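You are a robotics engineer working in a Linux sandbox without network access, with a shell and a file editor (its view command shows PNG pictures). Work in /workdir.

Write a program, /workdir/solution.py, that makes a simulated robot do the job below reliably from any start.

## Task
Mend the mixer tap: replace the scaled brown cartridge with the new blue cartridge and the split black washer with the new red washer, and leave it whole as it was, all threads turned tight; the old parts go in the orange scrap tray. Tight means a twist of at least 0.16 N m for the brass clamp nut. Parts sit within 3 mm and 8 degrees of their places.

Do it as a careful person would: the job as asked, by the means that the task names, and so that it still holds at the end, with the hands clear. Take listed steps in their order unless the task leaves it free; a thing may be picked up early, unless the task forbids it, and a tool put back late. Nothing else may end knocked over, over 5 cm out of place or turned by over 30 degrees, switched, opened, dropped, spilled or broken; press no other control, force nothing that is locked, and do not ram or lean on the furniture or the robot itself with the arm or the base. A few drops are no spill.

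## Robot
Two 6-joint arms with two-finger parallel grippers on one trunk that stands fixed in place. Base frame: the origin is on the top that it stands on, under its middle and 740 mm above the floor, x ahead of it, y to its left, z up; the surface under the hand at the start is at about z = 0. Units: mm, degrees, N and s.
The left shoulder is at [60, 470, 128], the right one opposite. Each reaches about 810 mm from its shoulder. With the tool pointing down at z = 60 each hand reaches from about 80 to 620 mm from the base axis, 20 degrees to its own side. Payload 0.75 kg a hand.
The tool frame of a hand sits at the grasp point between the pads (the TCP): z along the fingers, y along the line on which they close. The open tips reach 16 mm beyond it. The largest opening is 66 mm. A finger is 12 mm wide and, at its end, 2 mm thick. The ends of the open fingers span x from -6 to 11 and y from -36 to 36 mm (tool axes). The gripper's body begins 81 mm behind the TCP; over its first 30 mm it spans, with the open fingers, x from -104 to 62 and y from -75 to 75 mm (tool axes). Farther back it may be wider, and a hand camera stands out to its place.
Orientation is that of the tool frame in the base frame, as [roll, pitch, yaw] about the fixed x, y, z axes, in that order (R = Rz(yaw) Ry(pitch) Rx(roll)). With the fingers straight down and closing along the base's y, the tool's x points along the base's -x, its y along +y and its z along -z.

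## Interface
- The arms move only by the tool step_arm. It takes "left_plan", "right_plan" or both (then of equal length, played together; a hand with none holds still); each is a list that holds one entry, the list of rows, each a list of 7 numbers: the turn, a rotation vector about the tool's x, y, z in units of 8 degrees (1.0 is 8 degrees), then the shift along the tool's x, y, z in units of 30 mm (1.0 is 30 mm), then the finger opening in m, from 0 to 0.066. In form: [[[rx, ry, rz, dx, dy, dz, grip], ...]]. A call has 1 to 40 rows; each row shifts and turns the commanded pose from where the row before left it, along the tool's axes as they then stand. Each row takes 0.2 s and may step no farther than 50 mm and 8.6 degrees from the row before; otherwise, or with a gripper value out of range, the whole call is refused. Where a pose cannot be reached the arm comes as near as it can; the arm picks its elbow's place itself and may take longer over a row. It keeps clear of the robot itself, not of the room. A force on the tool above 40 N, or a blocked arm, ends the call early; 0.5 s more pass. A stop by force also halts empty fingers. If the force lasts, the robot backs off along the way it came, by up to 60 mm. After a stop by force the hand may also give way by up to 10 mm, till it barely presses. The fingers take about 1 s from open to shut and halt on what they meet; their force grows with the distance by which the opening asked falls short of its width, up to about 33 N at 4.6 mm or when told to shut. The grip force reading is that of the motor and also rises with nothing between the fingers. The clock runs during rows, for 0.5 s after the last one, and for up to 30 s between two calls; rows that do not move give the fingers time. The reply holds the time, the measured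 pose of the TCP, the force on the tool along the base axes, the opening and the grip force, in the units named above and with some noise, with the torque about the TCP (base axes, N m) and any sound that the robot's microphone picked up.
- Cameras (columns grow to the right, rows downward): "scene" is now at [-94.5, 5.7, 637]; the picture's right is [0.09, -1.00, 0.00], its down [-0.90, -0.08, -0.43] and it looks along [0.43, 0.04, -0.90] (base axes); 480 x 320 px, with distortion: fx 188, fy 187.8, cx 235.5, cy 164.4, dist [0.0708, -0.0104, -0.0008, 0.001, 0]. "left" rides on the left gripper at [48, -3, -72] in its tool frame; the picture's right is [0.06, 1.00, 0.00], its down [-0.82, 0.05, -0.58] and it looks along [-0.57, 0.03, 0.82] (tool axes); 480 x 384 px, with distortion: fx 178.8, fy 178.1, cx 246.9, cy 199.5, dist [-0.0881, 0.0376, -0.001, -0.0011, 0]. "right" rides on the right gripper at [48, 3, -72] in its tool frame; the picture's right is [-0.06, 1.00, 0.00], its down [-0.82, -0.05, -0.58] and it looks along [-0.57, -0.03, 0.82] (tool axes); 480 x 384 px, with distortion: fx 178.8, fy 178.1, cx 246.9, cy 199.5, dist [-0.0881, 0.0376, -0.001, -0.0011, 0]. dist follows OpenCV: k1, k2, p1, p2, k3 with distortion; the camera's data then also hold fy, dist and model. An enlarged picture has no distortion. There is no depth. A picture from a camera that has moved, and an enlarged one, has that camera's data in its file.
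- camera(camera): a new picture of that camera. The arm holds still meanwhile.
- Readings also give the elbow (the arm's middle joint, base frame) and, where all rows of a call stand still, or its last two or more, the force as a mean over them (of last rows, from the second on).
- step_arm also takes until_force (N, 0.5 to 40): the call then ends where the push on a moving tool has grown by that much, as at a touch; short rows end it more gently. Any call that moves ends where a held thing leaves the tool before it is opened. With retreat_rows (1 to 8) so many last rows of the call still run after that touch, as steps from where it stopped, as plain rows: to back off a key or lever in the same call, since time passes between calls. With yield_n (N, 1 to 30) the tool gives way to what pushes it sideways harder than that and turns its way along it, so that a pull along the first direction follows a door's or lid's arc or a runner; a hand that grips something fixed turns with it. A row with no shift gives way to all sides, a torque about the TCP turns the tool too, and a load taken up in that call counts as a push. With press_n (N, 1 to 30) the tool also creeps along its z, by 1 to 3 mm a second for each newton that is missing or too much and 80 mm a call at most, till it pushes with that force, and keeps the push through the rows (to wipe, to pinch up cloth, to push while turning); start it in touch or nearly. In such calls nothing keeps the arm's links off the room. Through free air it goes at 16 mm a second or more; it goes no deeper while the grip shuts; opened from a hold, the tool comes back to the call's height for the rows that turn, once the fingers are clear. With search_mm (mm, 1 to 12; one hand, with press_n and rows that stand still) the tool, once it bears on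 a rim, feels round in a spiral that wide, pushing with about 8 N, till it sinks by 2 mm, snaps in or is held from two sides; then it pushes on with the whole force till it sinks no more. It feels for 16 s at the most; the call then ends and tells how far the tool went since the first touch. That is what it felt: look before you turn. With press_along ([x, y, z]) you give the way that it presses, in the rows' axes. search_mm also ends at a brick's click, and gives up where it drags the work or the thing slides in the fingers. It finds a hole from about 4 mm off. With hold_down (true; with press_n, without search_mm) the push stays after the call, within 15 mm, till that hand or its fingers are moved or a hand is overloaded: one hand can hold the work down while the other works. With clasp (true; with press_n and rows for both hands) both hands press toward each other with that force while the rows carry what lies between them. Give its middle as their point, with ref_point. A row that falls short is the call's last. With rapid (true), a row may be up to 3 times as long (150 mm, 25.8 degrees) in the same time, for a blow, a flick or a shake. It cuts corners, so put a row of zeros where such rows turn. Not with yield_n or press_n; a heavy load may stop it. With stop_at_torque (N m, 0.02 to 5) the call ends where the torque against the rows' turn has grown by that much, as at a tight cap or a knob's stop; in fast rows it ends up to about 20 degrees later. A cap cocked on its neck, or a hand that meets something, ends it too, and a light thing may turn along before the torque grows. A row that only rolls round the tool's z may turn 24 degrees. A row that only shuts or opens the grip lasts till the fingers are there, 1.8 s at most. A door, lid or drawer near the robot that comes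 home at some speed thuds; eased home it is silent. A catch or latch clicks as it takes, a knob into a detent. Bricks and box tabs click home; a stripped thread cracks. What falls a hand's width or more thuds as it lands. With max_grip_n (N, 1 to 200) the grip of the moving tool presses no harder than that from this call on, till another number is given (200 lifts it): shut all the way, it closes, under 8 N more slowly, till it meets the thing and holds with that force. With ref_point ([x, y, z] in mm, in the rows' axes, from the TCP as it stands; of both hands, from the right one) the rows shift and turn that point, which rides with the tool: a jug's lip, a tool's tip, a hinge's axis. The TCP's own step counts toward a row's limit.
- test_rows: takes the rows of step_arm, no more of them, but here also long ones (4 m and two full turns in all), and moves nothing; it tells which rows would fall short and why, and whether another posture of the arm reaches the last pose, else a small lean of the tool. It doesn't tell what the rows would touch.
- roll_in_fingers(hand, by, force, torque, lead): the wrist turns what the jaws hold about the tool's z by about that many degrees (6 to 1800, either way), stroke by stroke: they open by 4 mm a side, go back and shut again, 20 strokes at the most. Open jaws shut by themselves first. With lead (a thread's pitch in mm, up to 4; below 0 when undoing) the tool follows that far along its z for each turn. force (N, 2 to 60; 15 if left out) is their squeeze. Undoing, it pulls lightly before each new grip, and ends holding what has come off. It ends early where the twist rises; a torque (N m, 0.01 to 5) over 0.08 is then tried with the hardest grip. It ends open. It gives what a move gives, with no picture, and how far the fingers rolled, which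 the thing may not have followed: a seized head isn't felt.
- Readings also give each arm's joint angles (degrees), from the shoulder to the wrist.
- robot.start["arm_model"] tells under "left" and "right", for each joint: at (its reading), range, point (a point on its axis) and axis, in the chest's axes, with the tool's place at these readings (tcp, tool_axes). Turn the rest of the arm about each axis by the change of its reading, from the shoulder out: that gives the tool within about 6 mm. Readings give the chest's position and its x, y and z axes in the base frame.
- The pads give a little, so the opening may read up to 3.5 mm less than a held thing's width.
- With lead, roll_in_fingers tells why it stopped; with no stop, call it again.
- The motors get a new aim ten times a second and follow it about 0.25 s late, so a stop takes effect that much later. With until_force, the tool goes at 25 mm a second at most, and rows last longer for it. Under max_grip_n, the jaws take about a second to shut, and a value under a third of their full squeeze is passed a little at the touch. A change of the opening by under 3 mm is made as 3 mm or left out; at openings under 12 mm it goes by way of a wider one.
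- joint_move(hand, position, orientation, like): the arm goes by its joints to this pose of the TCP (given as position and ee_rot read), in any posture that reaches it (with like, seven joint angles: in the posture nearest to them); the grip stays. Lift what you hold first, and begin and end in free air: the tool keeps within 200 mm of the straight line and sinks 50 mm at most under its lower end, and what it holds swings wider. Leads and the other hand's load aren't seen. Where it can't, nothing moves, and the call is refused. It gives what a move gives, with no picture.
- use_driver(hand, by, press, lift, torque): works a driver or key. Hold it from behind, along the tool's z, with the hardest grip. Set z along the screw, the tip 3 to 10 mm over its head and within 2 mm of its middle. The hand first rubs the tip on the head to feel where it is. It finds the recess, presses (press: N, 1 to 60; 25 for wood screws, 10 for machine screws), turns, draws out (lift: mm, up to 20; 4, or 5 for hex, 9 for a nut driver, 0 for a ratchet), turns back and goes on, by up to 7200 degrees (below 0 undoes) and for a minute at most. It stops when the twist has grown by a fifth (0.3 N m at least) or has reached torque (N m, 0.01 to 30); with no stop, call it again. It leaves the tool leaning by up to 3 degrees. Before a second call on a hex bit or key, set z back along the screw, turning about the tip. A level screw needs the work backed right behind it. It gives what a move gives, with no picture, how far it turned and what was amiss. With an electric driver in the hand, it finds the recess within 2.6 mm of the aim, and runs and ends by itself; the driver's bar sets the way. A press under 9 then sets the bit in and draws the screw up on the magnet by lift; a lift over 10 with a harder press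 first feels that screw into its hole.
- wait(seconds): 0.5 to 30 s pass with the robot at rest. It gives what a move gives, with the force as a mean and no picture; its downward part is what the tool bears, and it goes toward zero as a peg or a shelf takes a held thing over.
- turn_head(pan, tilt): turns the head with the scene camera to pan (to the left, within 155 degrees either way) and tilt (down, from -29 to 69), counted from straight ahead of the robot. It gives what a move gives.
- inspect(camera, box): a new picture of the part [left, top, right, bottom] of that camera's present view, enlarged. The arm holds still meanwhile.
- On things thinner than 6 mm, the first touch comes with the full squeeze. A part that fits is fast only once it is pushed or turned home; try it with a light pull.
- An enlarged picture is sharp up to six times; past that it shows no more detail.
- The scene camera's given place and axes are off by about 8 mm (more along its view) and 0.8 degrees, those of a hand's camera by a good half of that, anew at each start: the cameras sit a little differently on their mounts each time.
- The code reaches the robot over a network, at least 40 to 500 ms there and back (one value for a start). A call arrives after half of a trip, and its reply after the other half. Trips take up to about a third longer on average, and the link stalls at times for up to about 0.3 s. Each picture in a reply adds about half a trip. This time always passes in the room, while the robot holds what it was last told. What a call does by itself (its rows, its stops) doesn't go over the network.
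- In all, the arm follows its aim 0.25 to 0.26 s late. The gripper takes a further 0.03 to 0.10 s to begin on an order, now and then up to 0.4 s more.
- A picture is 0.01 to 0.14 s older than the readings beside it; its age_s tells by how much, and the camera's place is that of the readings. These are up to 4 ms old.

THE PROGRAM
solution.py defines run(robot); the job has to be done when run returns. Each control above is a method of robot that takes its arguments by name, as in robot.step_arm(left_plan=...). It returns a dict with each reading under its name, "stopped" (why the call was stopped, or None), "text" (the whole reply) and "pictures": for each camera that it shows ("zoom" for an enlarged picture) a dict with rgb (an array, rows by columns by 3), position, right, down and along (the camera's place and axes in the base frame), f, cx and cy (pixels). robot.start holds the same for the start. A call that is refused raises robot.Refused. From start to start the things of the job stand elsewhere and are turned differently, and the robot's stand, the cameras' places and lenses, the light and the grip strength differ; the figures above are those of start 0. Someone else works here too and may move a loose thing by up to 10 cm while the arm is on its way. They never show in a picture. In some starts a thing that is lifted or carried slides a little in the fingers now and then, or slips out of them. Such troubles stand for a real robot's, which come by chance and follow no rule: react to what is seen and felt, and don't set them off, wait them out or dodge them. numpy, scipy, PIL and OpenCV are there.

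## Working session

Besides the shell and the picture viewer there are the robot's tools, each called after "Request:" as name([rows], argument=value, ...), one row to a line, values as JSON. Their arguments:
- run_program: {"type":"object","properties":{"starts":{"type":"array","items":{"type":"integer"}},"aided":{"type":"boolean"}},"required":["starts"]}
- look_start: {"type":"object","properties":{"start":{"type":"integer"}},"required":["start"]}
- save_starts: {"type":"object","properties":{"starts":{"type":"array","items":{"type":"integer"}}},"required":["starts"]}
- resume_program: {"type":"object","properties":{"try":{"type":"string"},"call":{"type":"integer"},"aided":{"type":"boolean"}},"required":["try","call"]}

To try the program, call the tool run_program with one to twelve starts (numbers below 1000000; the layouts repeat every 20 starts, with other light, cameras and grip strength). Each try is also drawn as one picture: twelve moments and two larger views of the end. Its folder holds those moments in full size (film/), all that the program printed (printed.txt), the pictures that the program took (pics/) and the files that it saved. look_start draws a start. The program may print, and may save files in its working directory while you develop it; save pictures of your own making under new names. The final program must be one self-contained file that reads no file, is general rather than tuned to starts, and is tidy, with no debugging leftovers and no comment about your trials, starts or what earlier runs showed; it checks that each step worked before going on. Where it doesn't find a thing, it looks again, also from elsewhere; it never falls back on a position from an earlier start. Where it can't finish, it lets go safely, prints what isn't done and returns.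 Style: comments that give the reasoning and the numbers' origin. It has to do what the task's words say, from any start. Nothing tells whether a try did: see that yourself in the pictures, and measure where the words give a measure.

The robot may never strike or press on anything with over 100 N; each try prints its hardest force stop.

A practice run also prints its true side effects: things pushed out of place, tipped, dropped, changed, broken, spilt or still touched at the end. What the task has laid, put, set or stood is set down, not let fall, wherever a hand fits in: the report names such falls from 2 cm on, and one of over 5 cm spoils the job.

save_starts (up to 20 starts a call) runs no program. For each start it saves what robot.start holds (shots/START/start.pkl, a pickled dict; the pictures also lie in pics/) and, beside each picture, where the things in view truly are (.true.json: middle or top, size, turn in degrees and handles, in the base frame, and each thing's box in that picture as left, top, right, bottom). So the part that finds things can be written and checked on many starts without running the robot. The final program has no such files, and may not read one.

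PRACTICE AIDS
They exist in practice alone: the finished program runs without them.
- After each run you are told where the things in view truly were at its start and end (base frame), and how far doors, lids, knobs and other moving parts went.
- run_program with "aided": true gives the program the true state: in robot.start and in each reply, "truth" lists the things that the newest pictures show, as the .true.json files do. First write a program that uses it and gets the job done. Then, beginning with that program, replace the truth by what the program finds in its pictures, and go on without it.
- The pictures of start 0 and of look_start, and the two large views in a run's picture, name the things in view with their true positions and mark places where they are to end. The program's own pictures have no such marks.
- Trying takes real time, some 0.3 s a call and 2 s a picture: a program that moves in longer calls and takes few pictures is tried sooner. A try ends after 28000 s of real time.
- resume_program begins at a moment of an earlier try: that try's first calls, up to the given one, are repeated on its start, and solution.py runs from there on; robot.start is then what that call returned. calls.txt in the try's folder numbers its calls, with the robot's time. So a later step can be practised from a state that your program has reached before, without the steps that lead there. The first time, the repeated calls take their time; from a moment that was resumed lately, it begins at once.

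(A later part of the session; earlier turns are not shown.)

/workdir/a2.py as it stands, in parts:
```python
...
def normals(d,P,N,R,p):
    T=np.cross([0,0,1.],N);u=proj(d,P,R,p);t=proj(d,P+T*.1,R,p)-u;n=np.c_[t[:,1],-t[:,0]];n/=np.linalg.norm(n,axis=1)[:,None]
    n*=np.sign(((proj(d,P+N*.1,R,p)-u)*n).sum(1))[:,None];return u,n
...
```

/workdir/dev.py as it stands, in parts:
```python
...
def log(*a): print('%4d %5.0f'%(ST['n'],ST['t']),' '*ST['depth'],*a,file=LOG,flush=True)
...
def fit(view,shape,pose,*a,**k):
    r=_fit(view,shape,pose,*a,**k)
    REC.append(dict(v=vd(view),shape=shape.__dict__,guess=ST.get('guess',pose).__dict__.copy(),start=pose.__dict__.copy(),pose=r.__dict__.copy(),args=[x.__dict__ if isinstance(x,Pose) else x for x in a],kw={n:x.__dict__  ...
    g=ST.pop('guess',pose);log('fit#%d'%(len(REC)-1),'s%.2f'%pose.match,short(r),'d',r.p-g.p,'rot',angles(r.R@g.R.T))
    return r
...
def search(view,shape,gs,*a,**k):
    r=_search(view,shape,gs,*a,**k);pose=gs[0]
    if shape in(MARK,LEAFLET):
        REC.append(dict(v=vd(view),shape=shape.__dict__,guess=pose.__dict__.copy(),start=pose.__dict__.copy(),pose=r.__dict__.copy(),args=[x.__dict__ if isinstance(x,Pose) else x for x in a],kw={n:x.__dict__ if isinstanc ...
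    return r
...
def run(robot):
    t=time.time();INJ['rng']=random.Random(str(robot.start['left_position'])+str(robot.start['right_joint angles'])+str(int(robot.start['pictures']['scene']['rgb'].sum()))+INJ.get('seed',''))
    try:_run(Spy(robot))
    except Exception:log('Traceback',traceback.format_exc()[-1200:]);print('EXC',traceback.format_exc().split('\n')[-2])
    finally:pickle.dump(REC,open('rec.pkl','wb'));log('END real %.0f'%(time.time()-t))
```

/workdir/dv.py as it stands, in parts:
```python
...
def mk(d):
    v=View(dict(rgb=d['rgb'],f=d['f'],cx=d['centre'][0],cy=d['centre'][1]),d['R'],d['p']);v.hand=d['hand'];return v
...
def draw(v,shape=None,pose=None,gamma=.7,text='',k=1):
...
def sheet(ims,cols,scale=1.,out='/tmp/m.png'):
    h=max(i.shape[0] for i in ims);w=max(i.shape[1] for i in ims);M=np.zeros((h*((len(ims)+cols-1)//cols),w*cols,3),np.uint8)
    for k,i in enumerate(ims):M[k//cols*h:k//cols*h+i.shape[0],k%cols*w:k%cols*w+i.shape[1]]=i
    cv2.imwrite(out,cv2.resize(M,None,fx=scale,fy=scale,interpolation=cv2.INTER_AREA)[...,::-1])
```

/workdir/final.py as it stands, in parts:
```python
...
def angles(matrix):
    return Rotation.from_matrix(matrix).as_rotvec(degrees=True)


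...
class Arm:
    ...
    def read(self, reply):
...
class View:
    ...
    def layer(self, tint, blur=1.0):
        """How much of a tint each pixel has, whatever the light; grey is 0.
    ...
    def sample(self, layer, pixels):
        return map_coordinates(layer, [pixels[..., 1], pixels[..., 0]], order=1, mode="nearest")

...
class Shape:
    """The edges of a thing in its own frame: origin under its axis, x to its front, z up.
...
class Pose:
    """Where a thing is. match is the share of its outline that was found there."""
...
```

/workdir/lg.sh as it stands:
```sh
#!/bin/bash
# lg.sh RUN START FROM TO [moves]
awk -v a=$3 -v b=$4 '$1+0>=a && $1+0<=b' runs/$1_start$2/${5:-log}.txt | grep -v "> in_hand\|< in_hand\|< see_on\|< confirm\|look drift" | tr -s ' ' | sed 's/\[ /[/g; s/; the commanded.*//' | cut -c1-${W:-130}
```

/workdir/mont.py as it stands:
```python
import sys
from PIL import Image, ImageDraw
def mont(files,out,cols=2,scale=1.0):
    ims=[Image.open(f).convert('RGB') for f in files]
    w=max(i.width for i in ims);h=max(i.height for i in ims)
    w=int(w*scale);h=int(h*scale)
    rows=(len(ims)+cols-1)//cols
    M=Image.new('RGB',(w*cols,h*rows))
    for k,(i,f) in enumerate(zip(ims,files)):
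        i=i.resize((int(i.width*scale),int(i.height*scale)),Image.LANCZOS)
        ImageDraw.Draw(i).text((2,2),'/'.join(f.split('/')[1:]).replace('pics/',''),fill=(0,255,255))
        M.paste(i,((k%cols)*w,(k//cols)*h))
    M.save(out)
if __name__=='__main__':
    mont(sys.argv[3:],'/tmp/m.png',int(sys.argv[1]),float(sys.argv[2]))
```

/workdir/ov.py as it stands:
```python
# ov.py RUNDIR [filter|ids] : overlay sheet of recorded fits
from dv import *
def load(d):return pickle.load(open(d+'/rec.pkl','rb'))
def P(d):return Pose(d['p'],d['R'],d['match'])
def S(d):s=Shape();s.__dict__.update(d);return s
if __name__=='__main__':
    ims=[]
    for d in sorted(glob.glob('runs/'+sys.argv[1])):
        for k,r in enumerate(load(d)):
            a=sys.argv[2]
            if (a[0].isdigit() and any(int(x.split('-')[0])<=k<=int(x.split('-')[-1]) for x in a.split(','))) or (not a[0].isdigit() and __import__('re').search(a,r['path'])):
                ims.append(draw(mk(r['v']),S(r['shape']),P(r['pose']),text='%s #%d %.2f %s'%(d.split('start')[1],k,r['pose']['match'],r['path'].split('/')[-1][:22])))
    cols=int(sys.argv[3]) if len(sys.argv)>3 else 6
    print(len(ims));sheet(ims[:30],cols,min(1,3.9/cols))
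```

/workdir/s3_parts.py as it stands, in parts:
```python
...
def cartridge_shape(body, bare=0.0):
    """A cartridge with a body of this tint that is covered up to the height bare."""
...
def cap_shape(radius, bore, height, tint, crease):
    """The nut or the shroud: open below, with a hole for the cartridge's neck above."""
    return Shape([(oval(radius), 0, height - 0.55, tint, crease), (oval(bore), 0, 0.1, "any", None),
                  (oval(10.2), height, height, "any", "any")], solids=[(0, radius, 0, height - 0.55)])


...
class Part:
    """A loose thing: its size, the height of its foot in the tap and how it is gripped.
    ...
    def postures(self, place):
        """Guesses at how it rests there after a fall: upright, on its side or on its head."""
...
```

```bash
cd /workdir && W=170 ./lg.sh 044 127 486 506 moves; sed -n '490,506p' runs/044_start127/calls.txt | cut -c1-150; ls runs/044_start127/ runs/044_start127/film; ls runs/044_start127/pics | grep png | tail -42 | head -16; python3 ov.py 044_start127 76,77 2
```

```text
486 r fingers 66.0 drift [0.4 -0.4 -0.8]
488 r to [181.3 -48.2 205.0] d [0.0 0.0 36.5] err [-0.6 -2.3 -9.1] rot [0.0 0.0 0.0] push None F [-2.5 -8.2 -6.2] lag [-0.00 0.36 -0.28 0.15 0.22 0.13]
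489 r to [239.8 -320.0 205.0] d [59.1 -269.5 9.1] err [0.4 0.9 4.7] rot [1.6 -0.5 -0.3] push None F [6.1 5.6 3.0] lag [-0.20 -0.78 0.28 0.17 0.22 -0.25]
492 r to [245.2 -318.8 209.0] d [5.4 0.1 0.0] err [-0.8 -1.5 -5.7] rot [-0.8 0.8 0.0] push None F [-4.5 -4.9 -6.8] lag [-0.20 0.78 -0.28 -0.17 0.22 -0.25]
493 r to [245.2 -318.8 64.5] d [0.8 1.5 -138.8] err [1.7 4.0 2.5] rot [0.0 -0.3 0.4] push None F [0.6 0.1 5.7] lag [0.20 0.78 0.28 -0.17 -0.22 -0.25]
494 r to [245.2 -318.8 54.5] d [-1.7 -4.0 -12.5] err [0.9 0.0 0.3] rot [0.2 -0.2 -0.1] push None F [1.2 1.3 5.0] lag [-0.20 0.78 0.28 0.17 -0.22 -0.25]
496 r fingers 62 drift [-0.6 -0.4 -0.2]
497 r to [245.1 -319.9 23.5] d [-0.2 -0.6 -30.7] err [-0.7 1.4 1.9] rot [0.1 -0.1 0.6] push None F [0.5 0.6 9.9] lag [0.20 0.78 0.28 -0.17 -0.22 -0.25]
498 r to [245.1 -319.9 18.5] d [0.7 -1.4 -6.9] err [-0.4 3.8 2.2] rot [0.8 -0.4 0.6] push None F [0.8 1.0 5.3] lag [-0.20 0.78 0.28 -0.17 -0.22 0.25]
499 r to [245.1 -319.9 18.5] d [0.4 -3.8 -2.2] err [-0.0 -3.2 -2.4] rot [-0.2 0.3 -1.5] push None F [-1.6 -0.1 3.4] lag [-0.20 0.78 -0.05 -0.17 0.22 0.25]
500 r to [245.1 -319.9 18.5] d [0.0 3.2 2.4] err [-1.7 -3.6 -1.0] rot [-0.9 0.3 0.1] push None F [2.0 1.8 -6.7] lag [0.20 -0.47 -0.28 -0.17 0.22 -0.25]
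501 r to [245.1 -319.9 18.5] d [1.7 3.6 1.0] err [-1.3 -1.0 -0.4] rot [-0.1 0.1 0.5] push None F [0.2 0.0 -4.8] lag [0.17 -0.33 -0.28 0.17 -0.22 -0.25]
502 r to [245.1 -319.9 18.5] d [1.3 1.0 0.4] err [-0.0 -0.0 -0.5] rot [0.3 0.2 -0.5] push None F [-6.3 -4.7 1.0] lag [-0.20 0.38 -0.28 -0.17 -0.04 0.25]
503 r fingers 0 drift [-1.3 2.1 0.3]
504 r fingers 62 drift [-1.0 1.2 0.3]
505 r fingers 62 drift [-0.4 1.2 0.2]
506 r to [242.4 -315.4 205.0] d [0.0 0.0 186.2] err [-0.1 -1.0 -1.0] rot [0.0 0.0 0.0] push None F [-0.2 0.1 -6.8] lag [0.03 -0.78 -0.28 0.17 0.22 0.25]
490 692.2 s inspect
491 692.6 s inspect
492 693.7 s step_arm
493 695.4 s step_arm
494 696.4 s step_arm
495 696.6 s inspect
496 698.4 s step_arm
497 699.5 s step_arm
498 700.4 s step_arm
499 701.4 s step_arm
500 702.3 s step_arm
501 703.3 s step_arm
502 704.2 s step_arm
503 706.6 s step_arm
504 708.6 s step_arm
505 709.9 s step_arm
506 713.2 s step_arm
runs/044_start127/:
calls.txt
film
film.png
log.txt
moves.txt
pics
printed.txt
rec.pkl
solution.py

runs/044_start127/film:
00_0s.png
01_33s.png
02_67s.png
03_104s.png
04_146s.png
05_212s.png
06_293s.png
07_412s.png
08_565s.png
09_661s.png
10_774s.png
11_885s.png
605_zoom.png
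606_zoom.png
608_zoom.png
611_zoom.png
613_zoom.png
615_zoom.png
617_zoom.png
623_zoom.png
624_zoom.png
627_zoom.png
630_zoom.png
631_zoom.png
632_zoom.png
633_zoom.png
634_zoom.png
635_zoom.png
2
```

View /tmp/m.png

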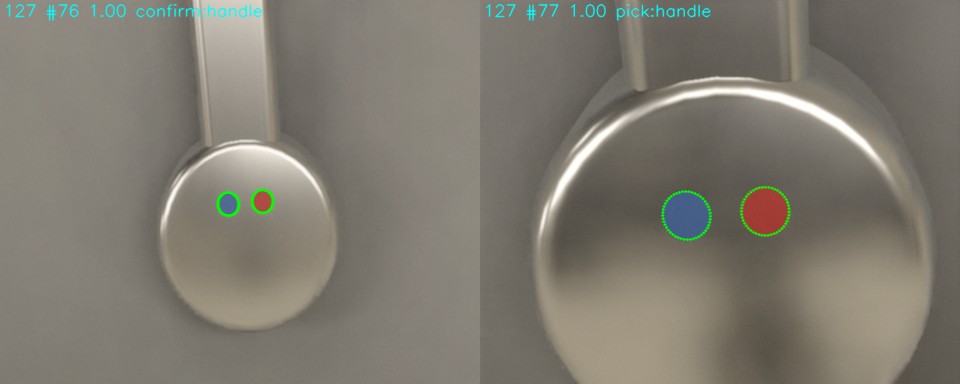

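```bash
cd /workdir && grep -h "shut" runs/0[34]*_start*/log.txt | awk '$5<15' | tr -s ' ' | head -20; grep "did not close" runs/0[234]*_start*/log.txt | grep "!! pick\|!! take_off\|!! unscrew\|!! screw" | tr -s ' ' | cut -c1-130 | tail -30; ls runs/044_start127/pics | grep png | awk -F_ '$1>490 && $1<526' | tr '\n' ' '; python3 mont.py 3 1 runs/044_start127/pics/508_zoom.png runs/044_start127/pics/522_zoom.png runs/044_start127/pics/511_zoom.png
```

```text
 228 367 shut l 0.0 at [330.2 -3.2 115.5] yaw 0
 238 382 shut l 0.0 at [330.6 -1.3 112.8] yaw 0
 370 460 shut l 0.0 at [251.0 -98.5 23.2] yaw -15
 371 454 shut r 0.0 at [ 4.8 -231.5 88.2] yaw -100
 430 524 shut r 0.0 at [ 8.2 -228.8 88.8] yaw -101
 489 592 shut r 0.0 at [ 6.0 -232.9 87.9] yaw -100
 549 662 shut r 0.0 at [ 5.5 -234.3 88.1] yaw -100
 428 704 shut r 0.0 at [ 441.2 -350.4 25.5] yaw -60
 503 707 shut r 5.8 at [ 243.8 -317.8 18.3] yaw -0
runs/031_start8/log.txt: 529 678 !! pick Trouble the fingers did not close on the handle
runs/037_start4/log.txt: 371 461 !! pick Trouble the fingers did not close on the new washer
runs/040_start21/log.txt: 372 456 !! pick Trouble the fingers did not close on the new cartridge
runs/040_start21/log.txt: 431 526 !! pick Trouble the fingers did not close on the new cartridge
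runs/040_start21/log.txt: 490 594 !! pick Trouble the fingers did not close on the new cartridge
runs/040_start21/log.txt: 550 663 !! pick Trouble the fingers did not close on the new cartridge
runs/040_start33/log.txt: 442 627 !! pick Trouble the fingers did not close on the old cartridge
runs/041_start41/log.txt: 429 707 !! pick Trouble the fingers did not close on the nut
runs/044_start127/log.txt: 504 709 !! pick Trouble the fingers did not close on the handle
500_zoom.png 502_zoom.png 503_zoom.png 509_zoom.png Traceback (most recent call last):
  File "/workdir/mont.py", line 15, in <module>
    mont(sys.argv[3:],'/tmp/m.png',int(sys.argv[1]),float(sys.argv[2]))
    ~~~~^^^^^^^^^^^^^^^^^^^^^^^^^^^^^^^^^^^^^^^^^^^^^^^^^^^^^^^^^^^^^^^
  File "/workdir/mont.py", line 4, in mont
    ims=[Image.open(f).convert('RGB') for f in files]
         ~~~~~~~~~~^^^
    fp = builtins.open(filename, "rb")
FileNotFoundError: [Errno 2] No such file or directory: 'runs/044_start127/pics/508_zoom.png'
```

View /tmp/m.png

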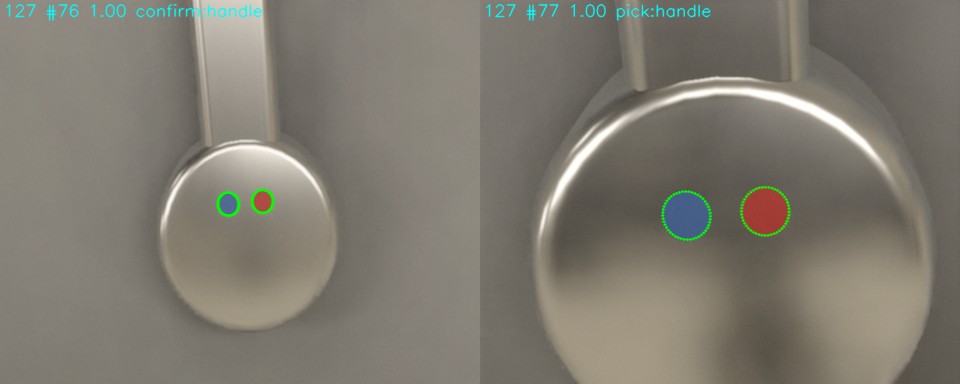

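```bash
cd /workdir && ls runs/044_start127/pics | grep png | awk -F_ '$1>470 && $1<540' | tr '\n' ' '; sed -n '507,526p' runs/044_start127/calls.txt | tr '\n' ';'; ./lg.sh 031 8 515 545; grep "T mixer handle" runs/031_start8/log.txt | tr -s ' '; F=$(ls runs/044_start127/pics/*.png | awk -F/ '$4+0>494' | head -6); python3 mont.py 3 0.8 $F
```

```text
482_zoom.png 486_zoom.png 490_zoom.png 500_zoom.png 502_zoom.png 503_zoom.png 509_zoom.png 526_zoom.png 535_zoom.png 537_zoom.png 507 714.6 s step_arm;508 714.8 s inspect;509 716.1 s step_arm;510 716.5 s inspect;511 722.0 s step_arm;512 722.2 s inspect;513 727.7 s step_arm;514 727.9 s inspect;515 728.3 s inspect;516 728.6 s inspect;517 728.9 s inspect;518 729.3 s inspect;519 729.6 s inspect;520 730.0 s inspect;521 730.4 s inspect;522 730.7 s inspect;523 732.8 s step_arm;524 733.0 s inspect;525 735.1 s step_arm;526 740.6 s step_arm; 515 655 fit#80 s0.87 P[327.0 -101.6 66.9] y176 t0.5 m0.99 d [-0.2 0.3 -0.3] rot [0.2 -0.4 -2.2]
 515 655 > fetch r handle
 516 657 > locate r handle
 516 657 > confirm r handle P[163.1 -203.1 1.0] y100 t0.0 m0.52
 520 660 fit#81 s0.58 P[155.3 -192.5 0.2] y23 t0.0 m0.50 d [0.3 -0.6 -0.8] rot [0.0 0.0 0.6]
 520 660 > pick r handle
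 524 671 fit#82 s0.49 P[158.4 -196.3 0.7] y22 t0.0 m0.51 d [3.1 -3.8 0.5] rot [-0.0 0.0 -0.4]
 528 676 shut r 16.0 at [154.3 -198.3 18.3] yaw -157
 529 678 !! pick Trouble the fingers did not close on the handle
 529 678 !! fetch Trouble the fingers did not close on the handle
 529 678 !! fit_handle Trouble the fingers did not close on the handle
 529 678 > recover
 531 681 > fit_handle
 531 681 > see_on_tap r 66 148
 536 690 T mixer handle [155.0, -195.0, 11.0] y -66.0 t 0 [0.0, 21.0]
 536 690 fit#83 s0.88 P[327.3 -101.2 67.0] y177 t0.6 m0.99 d [0.1 0.7 -0.2] rot [0.3 -0.5 -2.0]
 536 690 > fetch r handle
 537 692 > locate r handle
 537 692 > confirm r handle P[158.4 -196.3 0.7] y22 t0.0 m0.51
 541 698 fit#84 s1.00 P[182.1 -187.0 -0.4] y-157 t0.0 m1.00 d [-0.1 0.0 -1.1] rot [0.0 -0.0 -0.1]
 541 698 > pick r handle
 545 706 fit#85 s1.00 P[179.9 -186.6 0.3] y-157 t0.0 m1.00 d [-2.2 0.4 0.7] rot [-0.0 -0.0 0.2]
 4 6 T mixer handle [299.0, -100.0, 145.0] y -90.0 t 0 [135.0, 156.0]
 45 52 T mixer handle [300.0, -101.0, 170.0] y -90.0 t 0 [159.0, 181.0]
 48 55 T mixer handle [141.0, -199.0, 199.0] y -90.0 t 1 [189.0, 210.0]
 63 73 T mixer handle [143.0, -197.0, 11.0] y -89.0 t 0 [0.0, 21.0]
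 536 690 T mixer handle [155.0, -195.0, 11.0] y -66.0 t 0 [0.0, 21.0]
 552 713 T mixer handle [154.0, -198.0, 42.0] y -65.0 t 0 [31.0, 52.0]
 557 718 T mixer handle [298.0, -99.0, 167.0] y -92.0 t 1 [155.0, 178.0]
 563 723 T mixer handle [299.0, -99.0, 150.0] y -92.0 t 0 [139.0, 161.0]
 585 752 T mixer handle [299.0, -99.0, 145.0] y -92.0 t 0 [135.0, 156.0]
```

View /tmp/m.png

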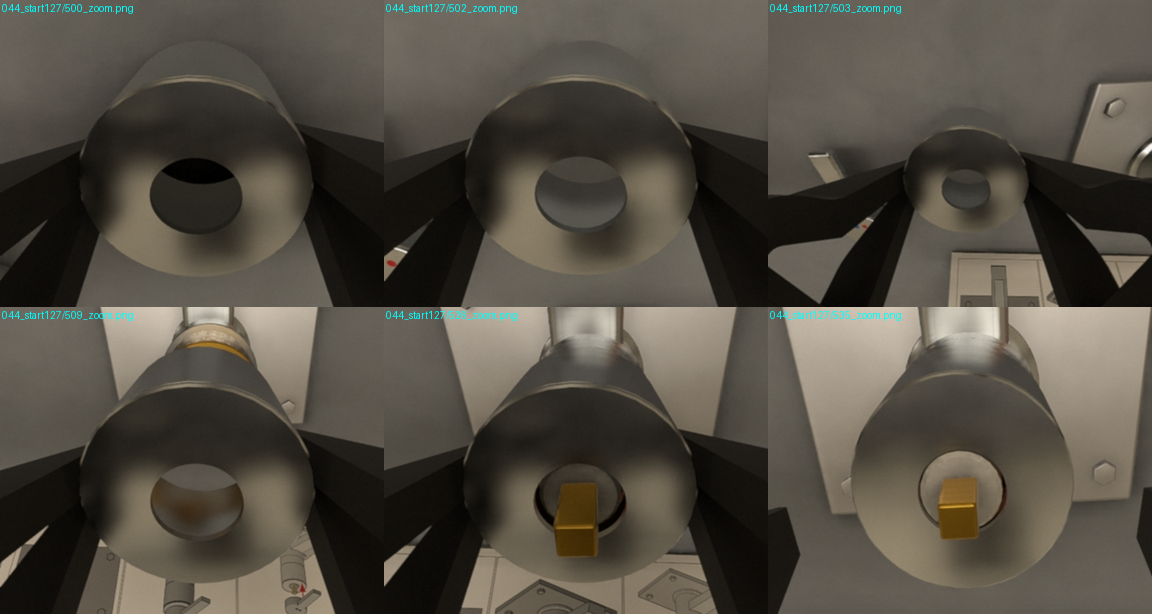

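```bash
cd /workdir && cat > pc.py <<'E'
# pc.py RUN_startN call call ... : montage of the program's pictures at these calls
import sys,glob,os,subprocess
d='runs/'+sys.argv[1]
calls=[int(l.split()[0]) for l in open(d+'/calls.txt') if l.split()[-1]=='inspect']
pics=sorted(glob.glob(d+'/pics/*_zoom.png'),key=lambda f:int(os.path.basename(f).split('_')[0]))
m=dict(zip(calls[::-1],pics[::-1]));print(len(calls),len(pics))
fs=[m[min(m,key=lambda c:abs(c-int(a)))] for a in sys.argv[2:]]
subprocess.run(['python3','mont.py',str(min(3,len(fs))),'0.85']+fs)
E
python3 pc.py 044_start127 495 508 510 512 524
```

```text
151 151
```

View /tmp/m.png

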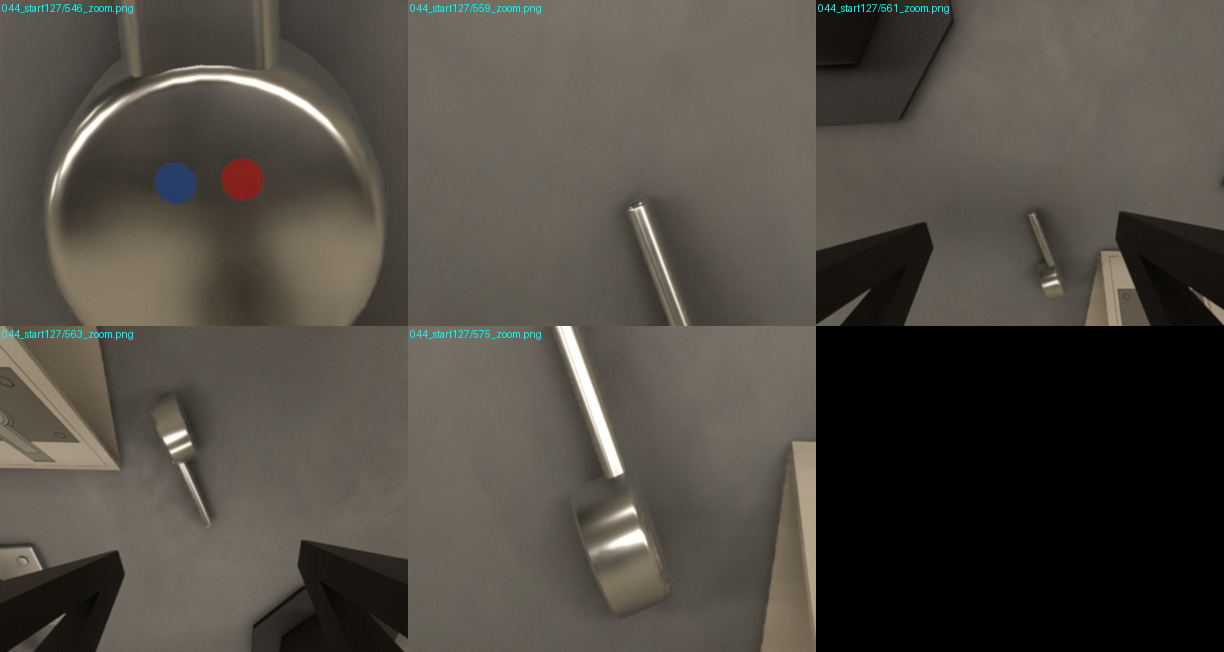

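```bash
cd /workdir && cat > /tmp/real.py <<'E'
import glob,re,collections
C=collections.Counter();n=0
for d in sorted(glob.glob('runs/03[0-9]_start*')+glob.glob('runs/04*_start*')):
    try:L=open(d+'/log.txt').read().split('\n')
    except:continue
    n+=1;inj=-9;last=-9
    for l in L:
        if not l.strip() or not l.split()[0].isdigit():continue
        k=int(l.split()[0])
        if 'INJECT' in l:inj=k
        m=re.search(r'the ([a-z ]+) slipped out',l)
        if m and k-inj>3 and k!=last:last=k;C[m.group(1)]+=1;print(d[5:],k,m.group(1),end='; ')
print(n,C)
E
python3 /tmp/real.py; for d in runs/04[234]_start*; do awk '/> fit_cartridge/{f=1} /> fit_washer/{if(f)print last; f=0} f&&/fit#/{last=$0}' $d/log.txt | head -1 | sed 's/.* d \[//; s/\].*//' | awk '{printf "%s ",$3}'; done; echo; ./lg.sh 044 124 268 292; ./lg.sh 044 126 500 560
```

```text
030_start4 411 new washer; 031_start13 236 old cartridge; 031_start7 137 nut; 037_start13 556 handle; 037_start9 162 old washer; 040_start33 169 old washer; 041_start41 235 old cartridge; 041_start57 560 handle; 042_start62 222 old cartridge; 042_start69 209 old washer; 042_start69 504 nut; 042_start76 189 old washer; 118 Counter({'old washer': 4, 'old cartridge': 3, 'nut': 2, 'handle': 2, 'new washer': 1})
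-0.6 -0.2 -0.3 -0.8 -0.9 0.0 -0.4 -0.5 -0.6 0.1 -0.3 -0.2 -0.3 -0.4 -0.1 -0.4 -0.5 0.2 -1.0 0.2 0.2 -0.5 1.8 -0.7 -0.2 -0.7 -0.6 -0.4 -0.6 -0.8 -0.2 2.9 -0.0 -0.7 0.1 
 268 350 fit#50 s0.37 P[340.4 57.9 -1.9] y-180 t0.1 m0.18 d [-3.3 0.2 -1.9] rot [-0.0 0.1 -0.0]
 269 350 fit#51 s0.47 P[300.5 51.2 13.5] y1 t90.0 m0.25 d [-2.0 -4.9 -1.5] rot [0.0 -0.0 0.6]
 269 350 fit#52 s0.25 P[300.5 51.2 13.3] y1 t90.0 m0.25 d [0.0 -0.0 -0.2] rot [0.0 -0.0 -0.0]
 269 350 > confirm l old cartridge P[311.2 -96.3 0.0] y-180 t0.0 m-2924.18
 274 356 fit#53 s0.29 P[309.0 -86.9 5.7] y-180 t0.1 m0.15 d [-3.9 1.2 5.7] rot [-0.1 0.0 0.0]
 275 356 fit#54 s0.29 P[322.9 -25.4 12.1] y-80 t90.0 m0.15 d [2.5 2.3 -2.9] rot [-0.0 -0.0 -0.1]
 275 356 fit#55 s0.15 P[324.6 -25.1 11.2] y-81 t89.9 m0.18 d [1.7 0.3 -0.9] rot [-0.0 -0.0 -1.1]
 275 356 > confirm l old cartridge P[217.4 199.8 -0.9] y0 t0.0 m0.00
 278 360 fit#56 s0.25 P[232.1 180.2 1.5] y-0 t0.0 m0.16 d [0.0 0.0 1.5] rot [-0.0 -0.0 -0.0]
 279 360 fit#57 s0.40 P[168.9 168.3 16.0] y0 t90.0 m0.24 d [-5.2 -2.4 1.0] rot [-0.0 -0.0 0.5]
 279 360 fit#58 s0.24 P[168.9 168.3 16.5] y0 t89.9 m0.22 d [-0.1 0.1 0.5] rot [-0.0 -0.0 -0.2]
 279 360 > confirm l old cartridge P[178.3 179.5 -0.9] y0 t0.0 m0.00
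 282 362 fit#59 s0.36 P[171.4 153.5 2.2] y0 t0.1 m0.30 d [-7.0 0.1 2.2] rot [-0.0 -0.1 0.0]
 283 362 fit#60 s0.44 P[167.8 167.7 15.8] y-0 t90.0 m0.25 d [-2.9 -2.1 0.8] rot [-0.0 0.0 -0.1]
 283 362 fit#61 s0.25 P[167.8 167.7 16.1] y-0 t90.0 m0.26 d [-0.0 0.0 0.3] rot [-0.0 0.0 0.0]
 283 362 > confirm l old cartridge P[187.8 256.6 -0.9] y0 t0.0 m0.00
 286 365 fit#62 s0.53 P[166.3 242.8 -1.1] y0 t0.4 m0.43 d [1.4 0.9 -1.1] rot [-0.0 -0.4 0.0]
 287 365 fit#63 s0.31 P[173.5 207.3 19.5] y100 t90.0 m0.18 d [-1.8 -0.2 4.5] rot [0.0 0.0 -0.4]
 287 365 fit#64 s0.18 P[173.7 207.4 23.5] y101 t89.9 m0.20 d [0.1 0.1 4.0] rot [0.1 0.0 1.6]
 287 365 < locate l
 287 365 > pick l old cartridge
 291 370 fit#65 s0.39 P[166.7 242.6 1.7] y0 t0.1 m0.22 d [0.6 -0.2 2.8] rot [0.0 -0.1 0.0]
 291 370 !! pick Trouble the old cartridge has gone from under the hand
 291 370 !! fetch Trouble the old cartridge has gone from under the hand
 291 370 !! scrap Trouble the old cartridge has gone from under the hand
 291 370 > free_hands
 503 611 fit#102 s0.16 P[341.5 499.0 0.0] y180 t0.0 m0.00 d [1.8 -5.6 0.0] rot [0.0 0.0 0.0]
 504 611 fit#103 s0.15 P[389.6 520.6 25.5] y-100 t90.0 m0.00 d [-4.5 0.6 0.0] rot [0.0 0.0 0.0]
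 504 611 fit#104 s0.00 P[389.6 520.6 25.5] y-100 t90.0 m0.00 d [0.0 0.0 0.0] rot [0.0 0.0 0.0]
 505 611 fit#105 s0.15 P[351.7 497.8 44.5] y0 t180.0 m0.00 d [3.8 -3.5 0.0] rot [0.0 0.0 0.0]
 505 611 > confirm r shroud P[161.9 -228.2 0.0] y180 t0.0 m1031.59
 509 616 fit#106 s0.31 P[181.2 -239.8 -6.2] y180 t0.4 m0.22 d [3.0 -5.0 -6.2] rot [0.4 -0.0 -0.0]
 510 616 fit#107 s0.33 P[183.4 -257.0 24.9] y92 t90.0 m0.26 d [-1.2 -3.3 -0.6] rot [-0.0 0.0 1.6]
 510 616 fit#108 s0.26 P[184.6 -259.2 17.6] y90 t90.1 m0.39 d [1.2 -2.2 -7.3] rot [-0.1 0.0 -1.3]
 511 616 fit#109 s0.34 P[181.5 -240.2 43.2] y-52 t179.8 m0.23 d [1.6 -2.2 -1.3] rot [0.2 -0.1 0.2]
 511 616 > confirm r shroud P[3.6 4.8 0.0] y180 t0.0 m-2584.73
 514 620 fit#110 s0.32 P[23.5 -9.5 -0.9] y180 t0.0 m0.14 d [0.2 3.7 -0.9] rot [-0.0 -0.0 -0.0]
 515 620 fit#111 s0.39 P[25.1 -43.3 30.0] y110 t89.9 m0.21 d [-2.3 2.0 4.5] rot [0.1 0.0 -0.0]
 515 620 fit#112 s0.21 P[24.4 -43.3 31.0] y109 t89.8 m0.22 d [-0.7 0.0 1.0] rot [0.1 0.0 -0.5]
 516 620 fit#113 s0.31 P[23.3 -13.1 46.0] y-97 t180.0 m0.14 d [0.0 0.1 1.5] rot [0.0 -0.0 0.2]
 516 620 > confirm l shroud P[139.3 248.4 0.0] y180 t0.0 m-2947.30
 521 626 fit#114 s0.36 P[152.0 223.2 -0.0] y180 t0.1 m0.26 d [2.9 4.2 -0.0] rot [-0.0 0.1 0.0]
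 522 626 fit#115 s0.50 P[88.4 258.9 23.2] y-2 t89.8 m0.66 d [0.6 0.7 -2.3] rot [-0.0 -0.2 -2.4]
 522 626 fit#116 s0.66 P[88.4 259.1 23.2] y-2 t89.7 m0.64 d [0.0 0.2 0.0] rot [-0.0 -0.0 -0.0]
 523 626 fit#117 s0.37 P[162.1 252.2 44.6] y159 t180.0 m0.19 d [-0.0 0.5 0.1] rot [-0.0 -0.0 -0.3]
 525 629 fit#118 s0.43 P[84.6 253.1 22.9] y-2 t89.7 m0.32 d [-3.8 -6.0 -0.3] rot [-0.0 -0.1 0.4]
 525 629 < locate l
 525 629 > pick l shroud
 529 633 fit#119 s0.44 P[92.2 254.9 22.0] y-2 t89.6 m0.22 d [7.6 1.9 -0.9] rot [-0.0 -0.0 0.4]
 529 633 !! pick Trouble the shroud has gone from under the hand
 529 633 !! fetch Trouble the shroud has gone from under the hand
 529 633 !! fit_shroud Trouble the shroud has gone from under the hand
 529 633 > free_hands
 531 637 > fit_shroud shroud
 531 637 > park shroud
 531 637 > take_off r shroud
 531 637 < take_off False
 531 637 > locate r shroud
 531 637 > confirm l shroud P[84.6 253.1 22.9] y-2 t89.7 m0.32
 534 638 fit#120 s0.33 P[113.5 260.4 2.8] y-2 t0.0 m0.19 d [-3.9 -5.7 2.8] rot [-0.0 0.0 -0.0]
 535 638 fit#121 s0.45 P[131.0 260.0 21.4] y169 t90.0 m0.33 d [5.0 -5.4 -4.1] rot [-0.0 -0.0 -1.2]
 535 638 fit#122 s0.33 P[131.4 260.9 20.3] y172 t90.2 m0.32 d [0.5 0.9 -1.1] rot [-0.0 -0.2 3.0]
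 536 638 fit#123 s0.32 P[99.1 250.0 44.6] y119 t179.9 m0.14 d [4.6 -3.1 0.1] rot [-0.0 -0.1 -0.4]
 550 651 > confirm r shroud P[362.8 -494.1 0.0] y180 t0.0 m2521.82
 553 655 fit#124 s0.13 P[338.8 -491.0 0.0] y180 t0.0 m0.00 d [2.2 -1.9 0.0] rot [0.0 0.0 0.0]
 554 655 fit#125 s0.14 P[315.2 -479.9 25.5] y-40 t90.0 m0.00 d [1.9 3.1 0.0] rot [0.0 0.0 0.0]
 554 655 fit#126 s0.00 P[315.2 -479.9 25.5] y-40 t90.0 m0.00 d [0.0 0.0 0.0] rot [0.0 0.0 0.0]
 555 655 fit#127 s0.14 P[394.2 -514.3 44.5] y0 t180.0 m0.00 d [3.5 1.1 0.0] rot [0.0 0.0 0.0]
 555 655 > confirm l shroud P[368.6 491.3 0.0] y180 t0.0 m2309.74
 559 661 fit#128 s0.14 P[344.2 509.9 0.0] y180 t0.0 m0.00 d [-1.5 -4.2 0.0] rot [0.0 0.0 0.0]
 560 661 fit#129 s0.15 P[394.2 484.7 25.5] y100 t90.0 m0.00 d [-4.2 2.4 0.0] rot [0.0 0.0 0.0]
 560 661 fit#130 s0.00 P[394.2 484.7 25.5] y100 t90.0 m0.00 d [0.0 0.0 0.0] rot [0.0 0.0 0.0]
```

```bash
cd /workdir && python3 ov.py 044_start126 106,107,108,115,119 3; cp /tmp/m.png /tmp/m1.png; python3 ov.py 044_start124 57,60,62 3; python3 - <<'E'
import cv2,numpy as np
a,b=cv2.imread('/tmp/m1.png'),cv2.imread('/tmp/m.png');w=min(a.shape[1],b.shape[1])
cv2.imwrite('/tmp/m.png',cv2.resize(np.r_[a[:,:w],b[:,:w]],None,fx=.85,fy=.85,interpolation=cv2.INTER_AREA))
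E
./lg.sh 044 126 450 500 | grep -v "fit#\|push" | head -40
```

```text
5
3
 454 565 shut r 50.0 at [74.1 -142.2 31.4] yaw 30
 455 565 T new blue cartridge [179.0, -50.0, 107.0] y -89.0 t 0 [66.0, 148.0]
 455 565 T new red washer [180.0, -50.0, 120.0] y -119.0 t 0 [116.0, 124.0]
 455 565 T chrome shroud [75.0, -125.0, 23.0] y -18.0 t 180 [0.0, 45.0]
 455 565 T orange scrap tray [141.0, 256.0, 13.0] y -93.0 t 0 [0.0, 25.0]
 456 566 > stand_by r (r r)
 456 566 > put r P[202.2 -229.4 25.5] y-143 t90.0 m0.00
 457 566 T chrome shroud [76.0, -127.0, 53.0] y -18.0 t 180 [31.0, 76.0]
 458 566 T scaled brown cartridge [137.0, 225.0, 45.0] y -30.0 t 0 [4.0, 86.0]
 458 566 T split black washer [141.0, 284.0, 8.0] y -148.0 t 0 [4.0, 12.0]
 461 573 T chrome shroud [182.0, -229.0, 183.0] y -89.0 t 90 [147.0, 219.0]
 467 581 > locate r shroud
 467 581 > confirm r shroud P[203.0 -228.9 25.5] y-144 t89.9 m0.61
 470 584 T chrome shroud [180.0, -236.0, 26.0] y -89.0 t 90 [-10.0, 62.0]
 477 592 > confirm r shroud P[194.5 -241.6 0.0] y180 t0.0 m1868.02
 494 601 > confirm r shroud P[359.9 -501.0 0.0] y180 t0.0 m2541.79
 499 605 > confirm l shroud P[367.5 494.8 0.0] y180 t0.0 m2347.28
```

View /tmp/m.png

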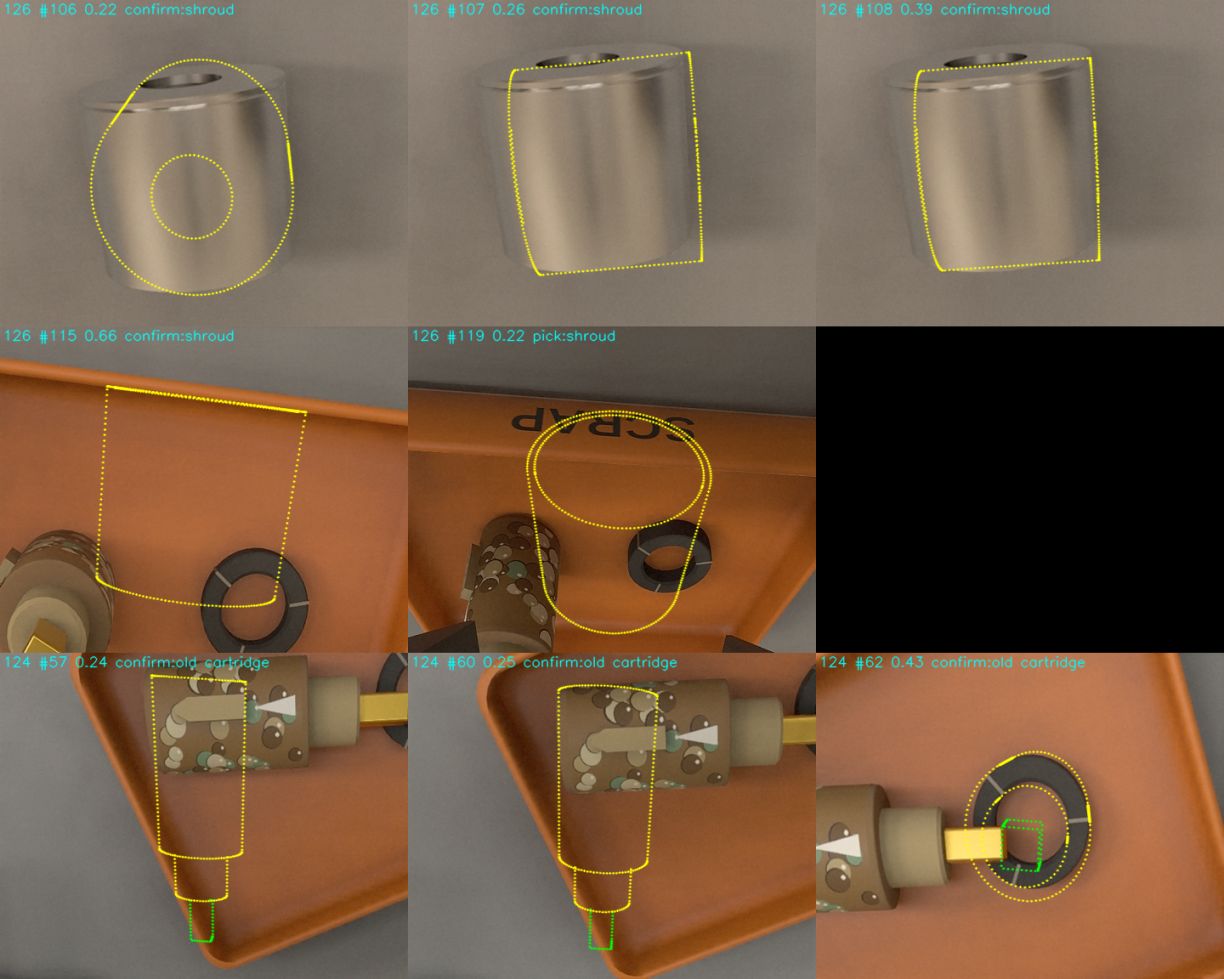

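```bash
cd /workdir && cat > /tmp/col.py <<'E'
import sys;sys.path.insert(0,'/workdir')
import dv
from dv import *
old=dv.contrast
def new(view,pixels,normals,tints,blur,gap):
    r=old(view,pixels,normals,tints,blur,gap);own=tints=='any'
    if own.any():
        L=view.layer('orange',blur);here,step=pixels[...,own,:],normals[own]*gap
        r[...,own]=np.maximum(r[...,own],K*np.abs(view.sample(L,here-step)-view.sample(L,here+step)))
    return r
def P(d):return Pose(d['p'],d['R']) if isinstance(d,dict) else d
def S(d):return Shape(d['walls'],d['lines'],d['solids'],d['spacing'])
if __name__=='__main__':
  import collections
  D=collections.defaultdict(list);K=0.7
  for f in sorted(glob.glob('runs/042_start*/rec.pkl'))[:8]:
    for k,r in enumerate(pickle.load(open(f,'rb'))):
        if 'search' in r['path'] or not any(w[3]=='any' for w in r['shape']['walls']) or r['pose']['match']<.4:continue
        v=mk(r['v']);out=[]
        for c in(old,new):
            dv.contrast=c;out.append(fit(v,S(r['shape']),P(r['start']),*[P(a) for a in r['args']],**{n:P(a) for n,a in r['kw'].items()}))
        a,b=out;key=r['path'].split('/')[0]+'/'+r['path'].split('/')[-1].split(':')[0]
        D[key].append((np.linalg.norm(a([0,0,40])-b([0,0,40])),np.abs(angles(a.R@b.R.T)).max(),b.match-a.match))
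  for k,x in D.items():x=np.array(x);print('%-42s n%3d  dp max %.2f  dR max %.2f  dm %.2f..%.2f'%(k,len(x),x[:,0].max(),x[:,1].max(),x[:,2].min(),x[:,2].max()))
E
time python3 /tmp/col.py
```

```text
park:shroud/see_on_tap                     n  8  dp max 0.00  dR max 0.00  dm 0.00..0.01
park:shroud/in_hand                        n 25  dp max 0.03  dR max 0.08  dm 0.00..0.07
park:nut/see_on_tap                        n  8  dp max 0.14  dR max 0.04  dm -0.01..0.01
park:nut/in_hand                           n 24  dp max 0.08  dR max 0.10  dm -0.02..0.03
scrap:old washer/see_on_tap                n  8  dp max 0.01  dR max 0.01  dm 0.00..0.01
scrap:old cartridge/see_on_tap             n  8  dp max 0.25  dR max 0.16  dm 0.00..0.07
scrap:old cartridge/in_hand                n 38  dp max 0.53  dR max 1.67  dm -0.02..0.07
fit_cartridge:new cartridge/confirm        n  9  dp max 0.23  dR max 0.03  dm -0.01..0.01
fit_cartridge:new cartridge/front_of_cartridge n 15  dp max 0.20  dR max 0.02  dm -0.02..0.01
fit_cartridge:new cartridge/pick           n  9  dp max 0.03  dR max 0.20  dm -0.00..0.01
fit_cartridge:new cartridge/in_hand        n 35  dp max 0.02  dR max 0.04  dm -0.01..0.01
fit_cartridge:new cartridge/fit_cartridge  n  8  dp max 0.05  dR max 0.04  dm -0.00..0.01
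fit_cartridge:new cartridge/see_on_tap     n  8  dp max 0.04  dR max 0.07  dm 0.00..0.02
fit_nut:nut/confirm                        n 11  dp max 0.00  dR max 0.00  dm 0.00..0.00
fit_nut:nut/pick                           n  9  dp max 0.00  dR max 0.00  dm 0.00..0.00
fit_nut:nut/in_hand                        n 34  dp max 0.08  dR max 0.06  dm -0.02..0.02
fit_nut:nut/see_on_tap                     n  8  dp max 0.07  dR max 0.01  dm -0.00..0.02
fit_shroud:shroud/confirm                  n  8  dp max 0.06  dR max 0.00  dm -0.01..0.00
fit_shroud:shroud/pick                     n  8  dp max 0.03  dR max 0.02  dm -0.01..0.02
fit_shroud:shroud/in_hand                  n 38  dp max 0.01  dR max 0.03  dm -0.01..0.07
fit_shroud:shroud/see_on_tap               n  8  dp max 0.01  dR max 0.01  dm -0.01..0.01
fit_handle:handle/see_on_tap               n  8  dp max 0.02  dR max 0.02  dm 0.00..0.01
scrap:old cartridge/seek_on_tap            n 14  dp max 1.43  dR max 4.77  dm -0.03..0.05
scrap:old cartridge/confirm                n  3  dp max 1.51  dR max 0.21  dm 0.12..0.14
scrap:old cartridge/pick                   n  3  dp max 0.27  dR max 0.17  dm 0.08..0.14
real	0m26.013s
user	0m25.457s
sys	0m0.720s
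```

```bash
cd /workdir && cat > /tmp/col2.py <<'E'
import sys;sys.path.insert(0,'/tmp')
import col
from col import *
col.K=0.7
parts={'old cartridge':Part("old cartridge", cartridge_shape("any"), 15, 82, 66, 36,None),'shroud':Part("shroud", cap_shape(25.5, 23.5, 44.5, "any", None), 25.5, 44.5, 86, 12,None)}
ims=[]
for run,k,name,c in(('124',60,'old cartridge',(180,185,0)),('126',107,'shroud',(185,-236,0)),('126',108,'shroud',(185,-236,0))):
    r=pickle.load(open('runs/044_start%s/rec.pkl'%run,'rb'))[k];v=mk(r['v']);part=parts[name]
    for cf in(old,new)[run=='126':]:
        dv.contrast=cf;G=part.postures(Pose(c))[1];res=[]
        for j in range(0,36,3):
            s=search(v,part.shape,G[j:j+3],30);s2=search(v,part.shape,[s],6);f=fit(v,part.shape,s2,(5,5,4),.4,8);f=fit(v,part.shape,f,3,.4,8);res.append((f.match,s.match,f))
        print(run,' '.join('%.2f/%.2f'%(s,m) for m,s,f in res));ims.append(draw(v,part.shape,max(res,key=lambda x:x[0])[2]))
sheet(ims,4,.65)
E
python3 /tmp/col2.py
```

```text
124 0.60/0.29 0.49/0.20 0.52/0.28 0.56/0.66 0.57/0.24 0.57/0.19 0.55/0.30 0.49/0.37 0.48/0.22 0.53/0.37 0.50/0.24 0.62/0.31
124 0.66/0.26 0.54/0.25 0.60/0.26 0.61/0.72 0.62/0.27 0.63/0.23 0.61/0.23 0.53/0.30 0.52/0.25 0.59/0.54 0.55/0.27 0.63/0.31
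126 0.51/0.38 0.46/0.10 0.53/0.29 0.52/0.45 0.44/0.24 0.49/0.22 0.59/0.69 0.44/0.13 0.48/0.29 0.52/0.22 0.45/0.18 0.49/0.17
126 0.51/0.38 0.46/0.10 0.53/0.29 0.52/0.45 0.44/0.24 0.49/0.22 0.59/0.69 0.44/0.13 0.48/0.29 0.52/0.22 0.45/0.18 0.49/0.17
```

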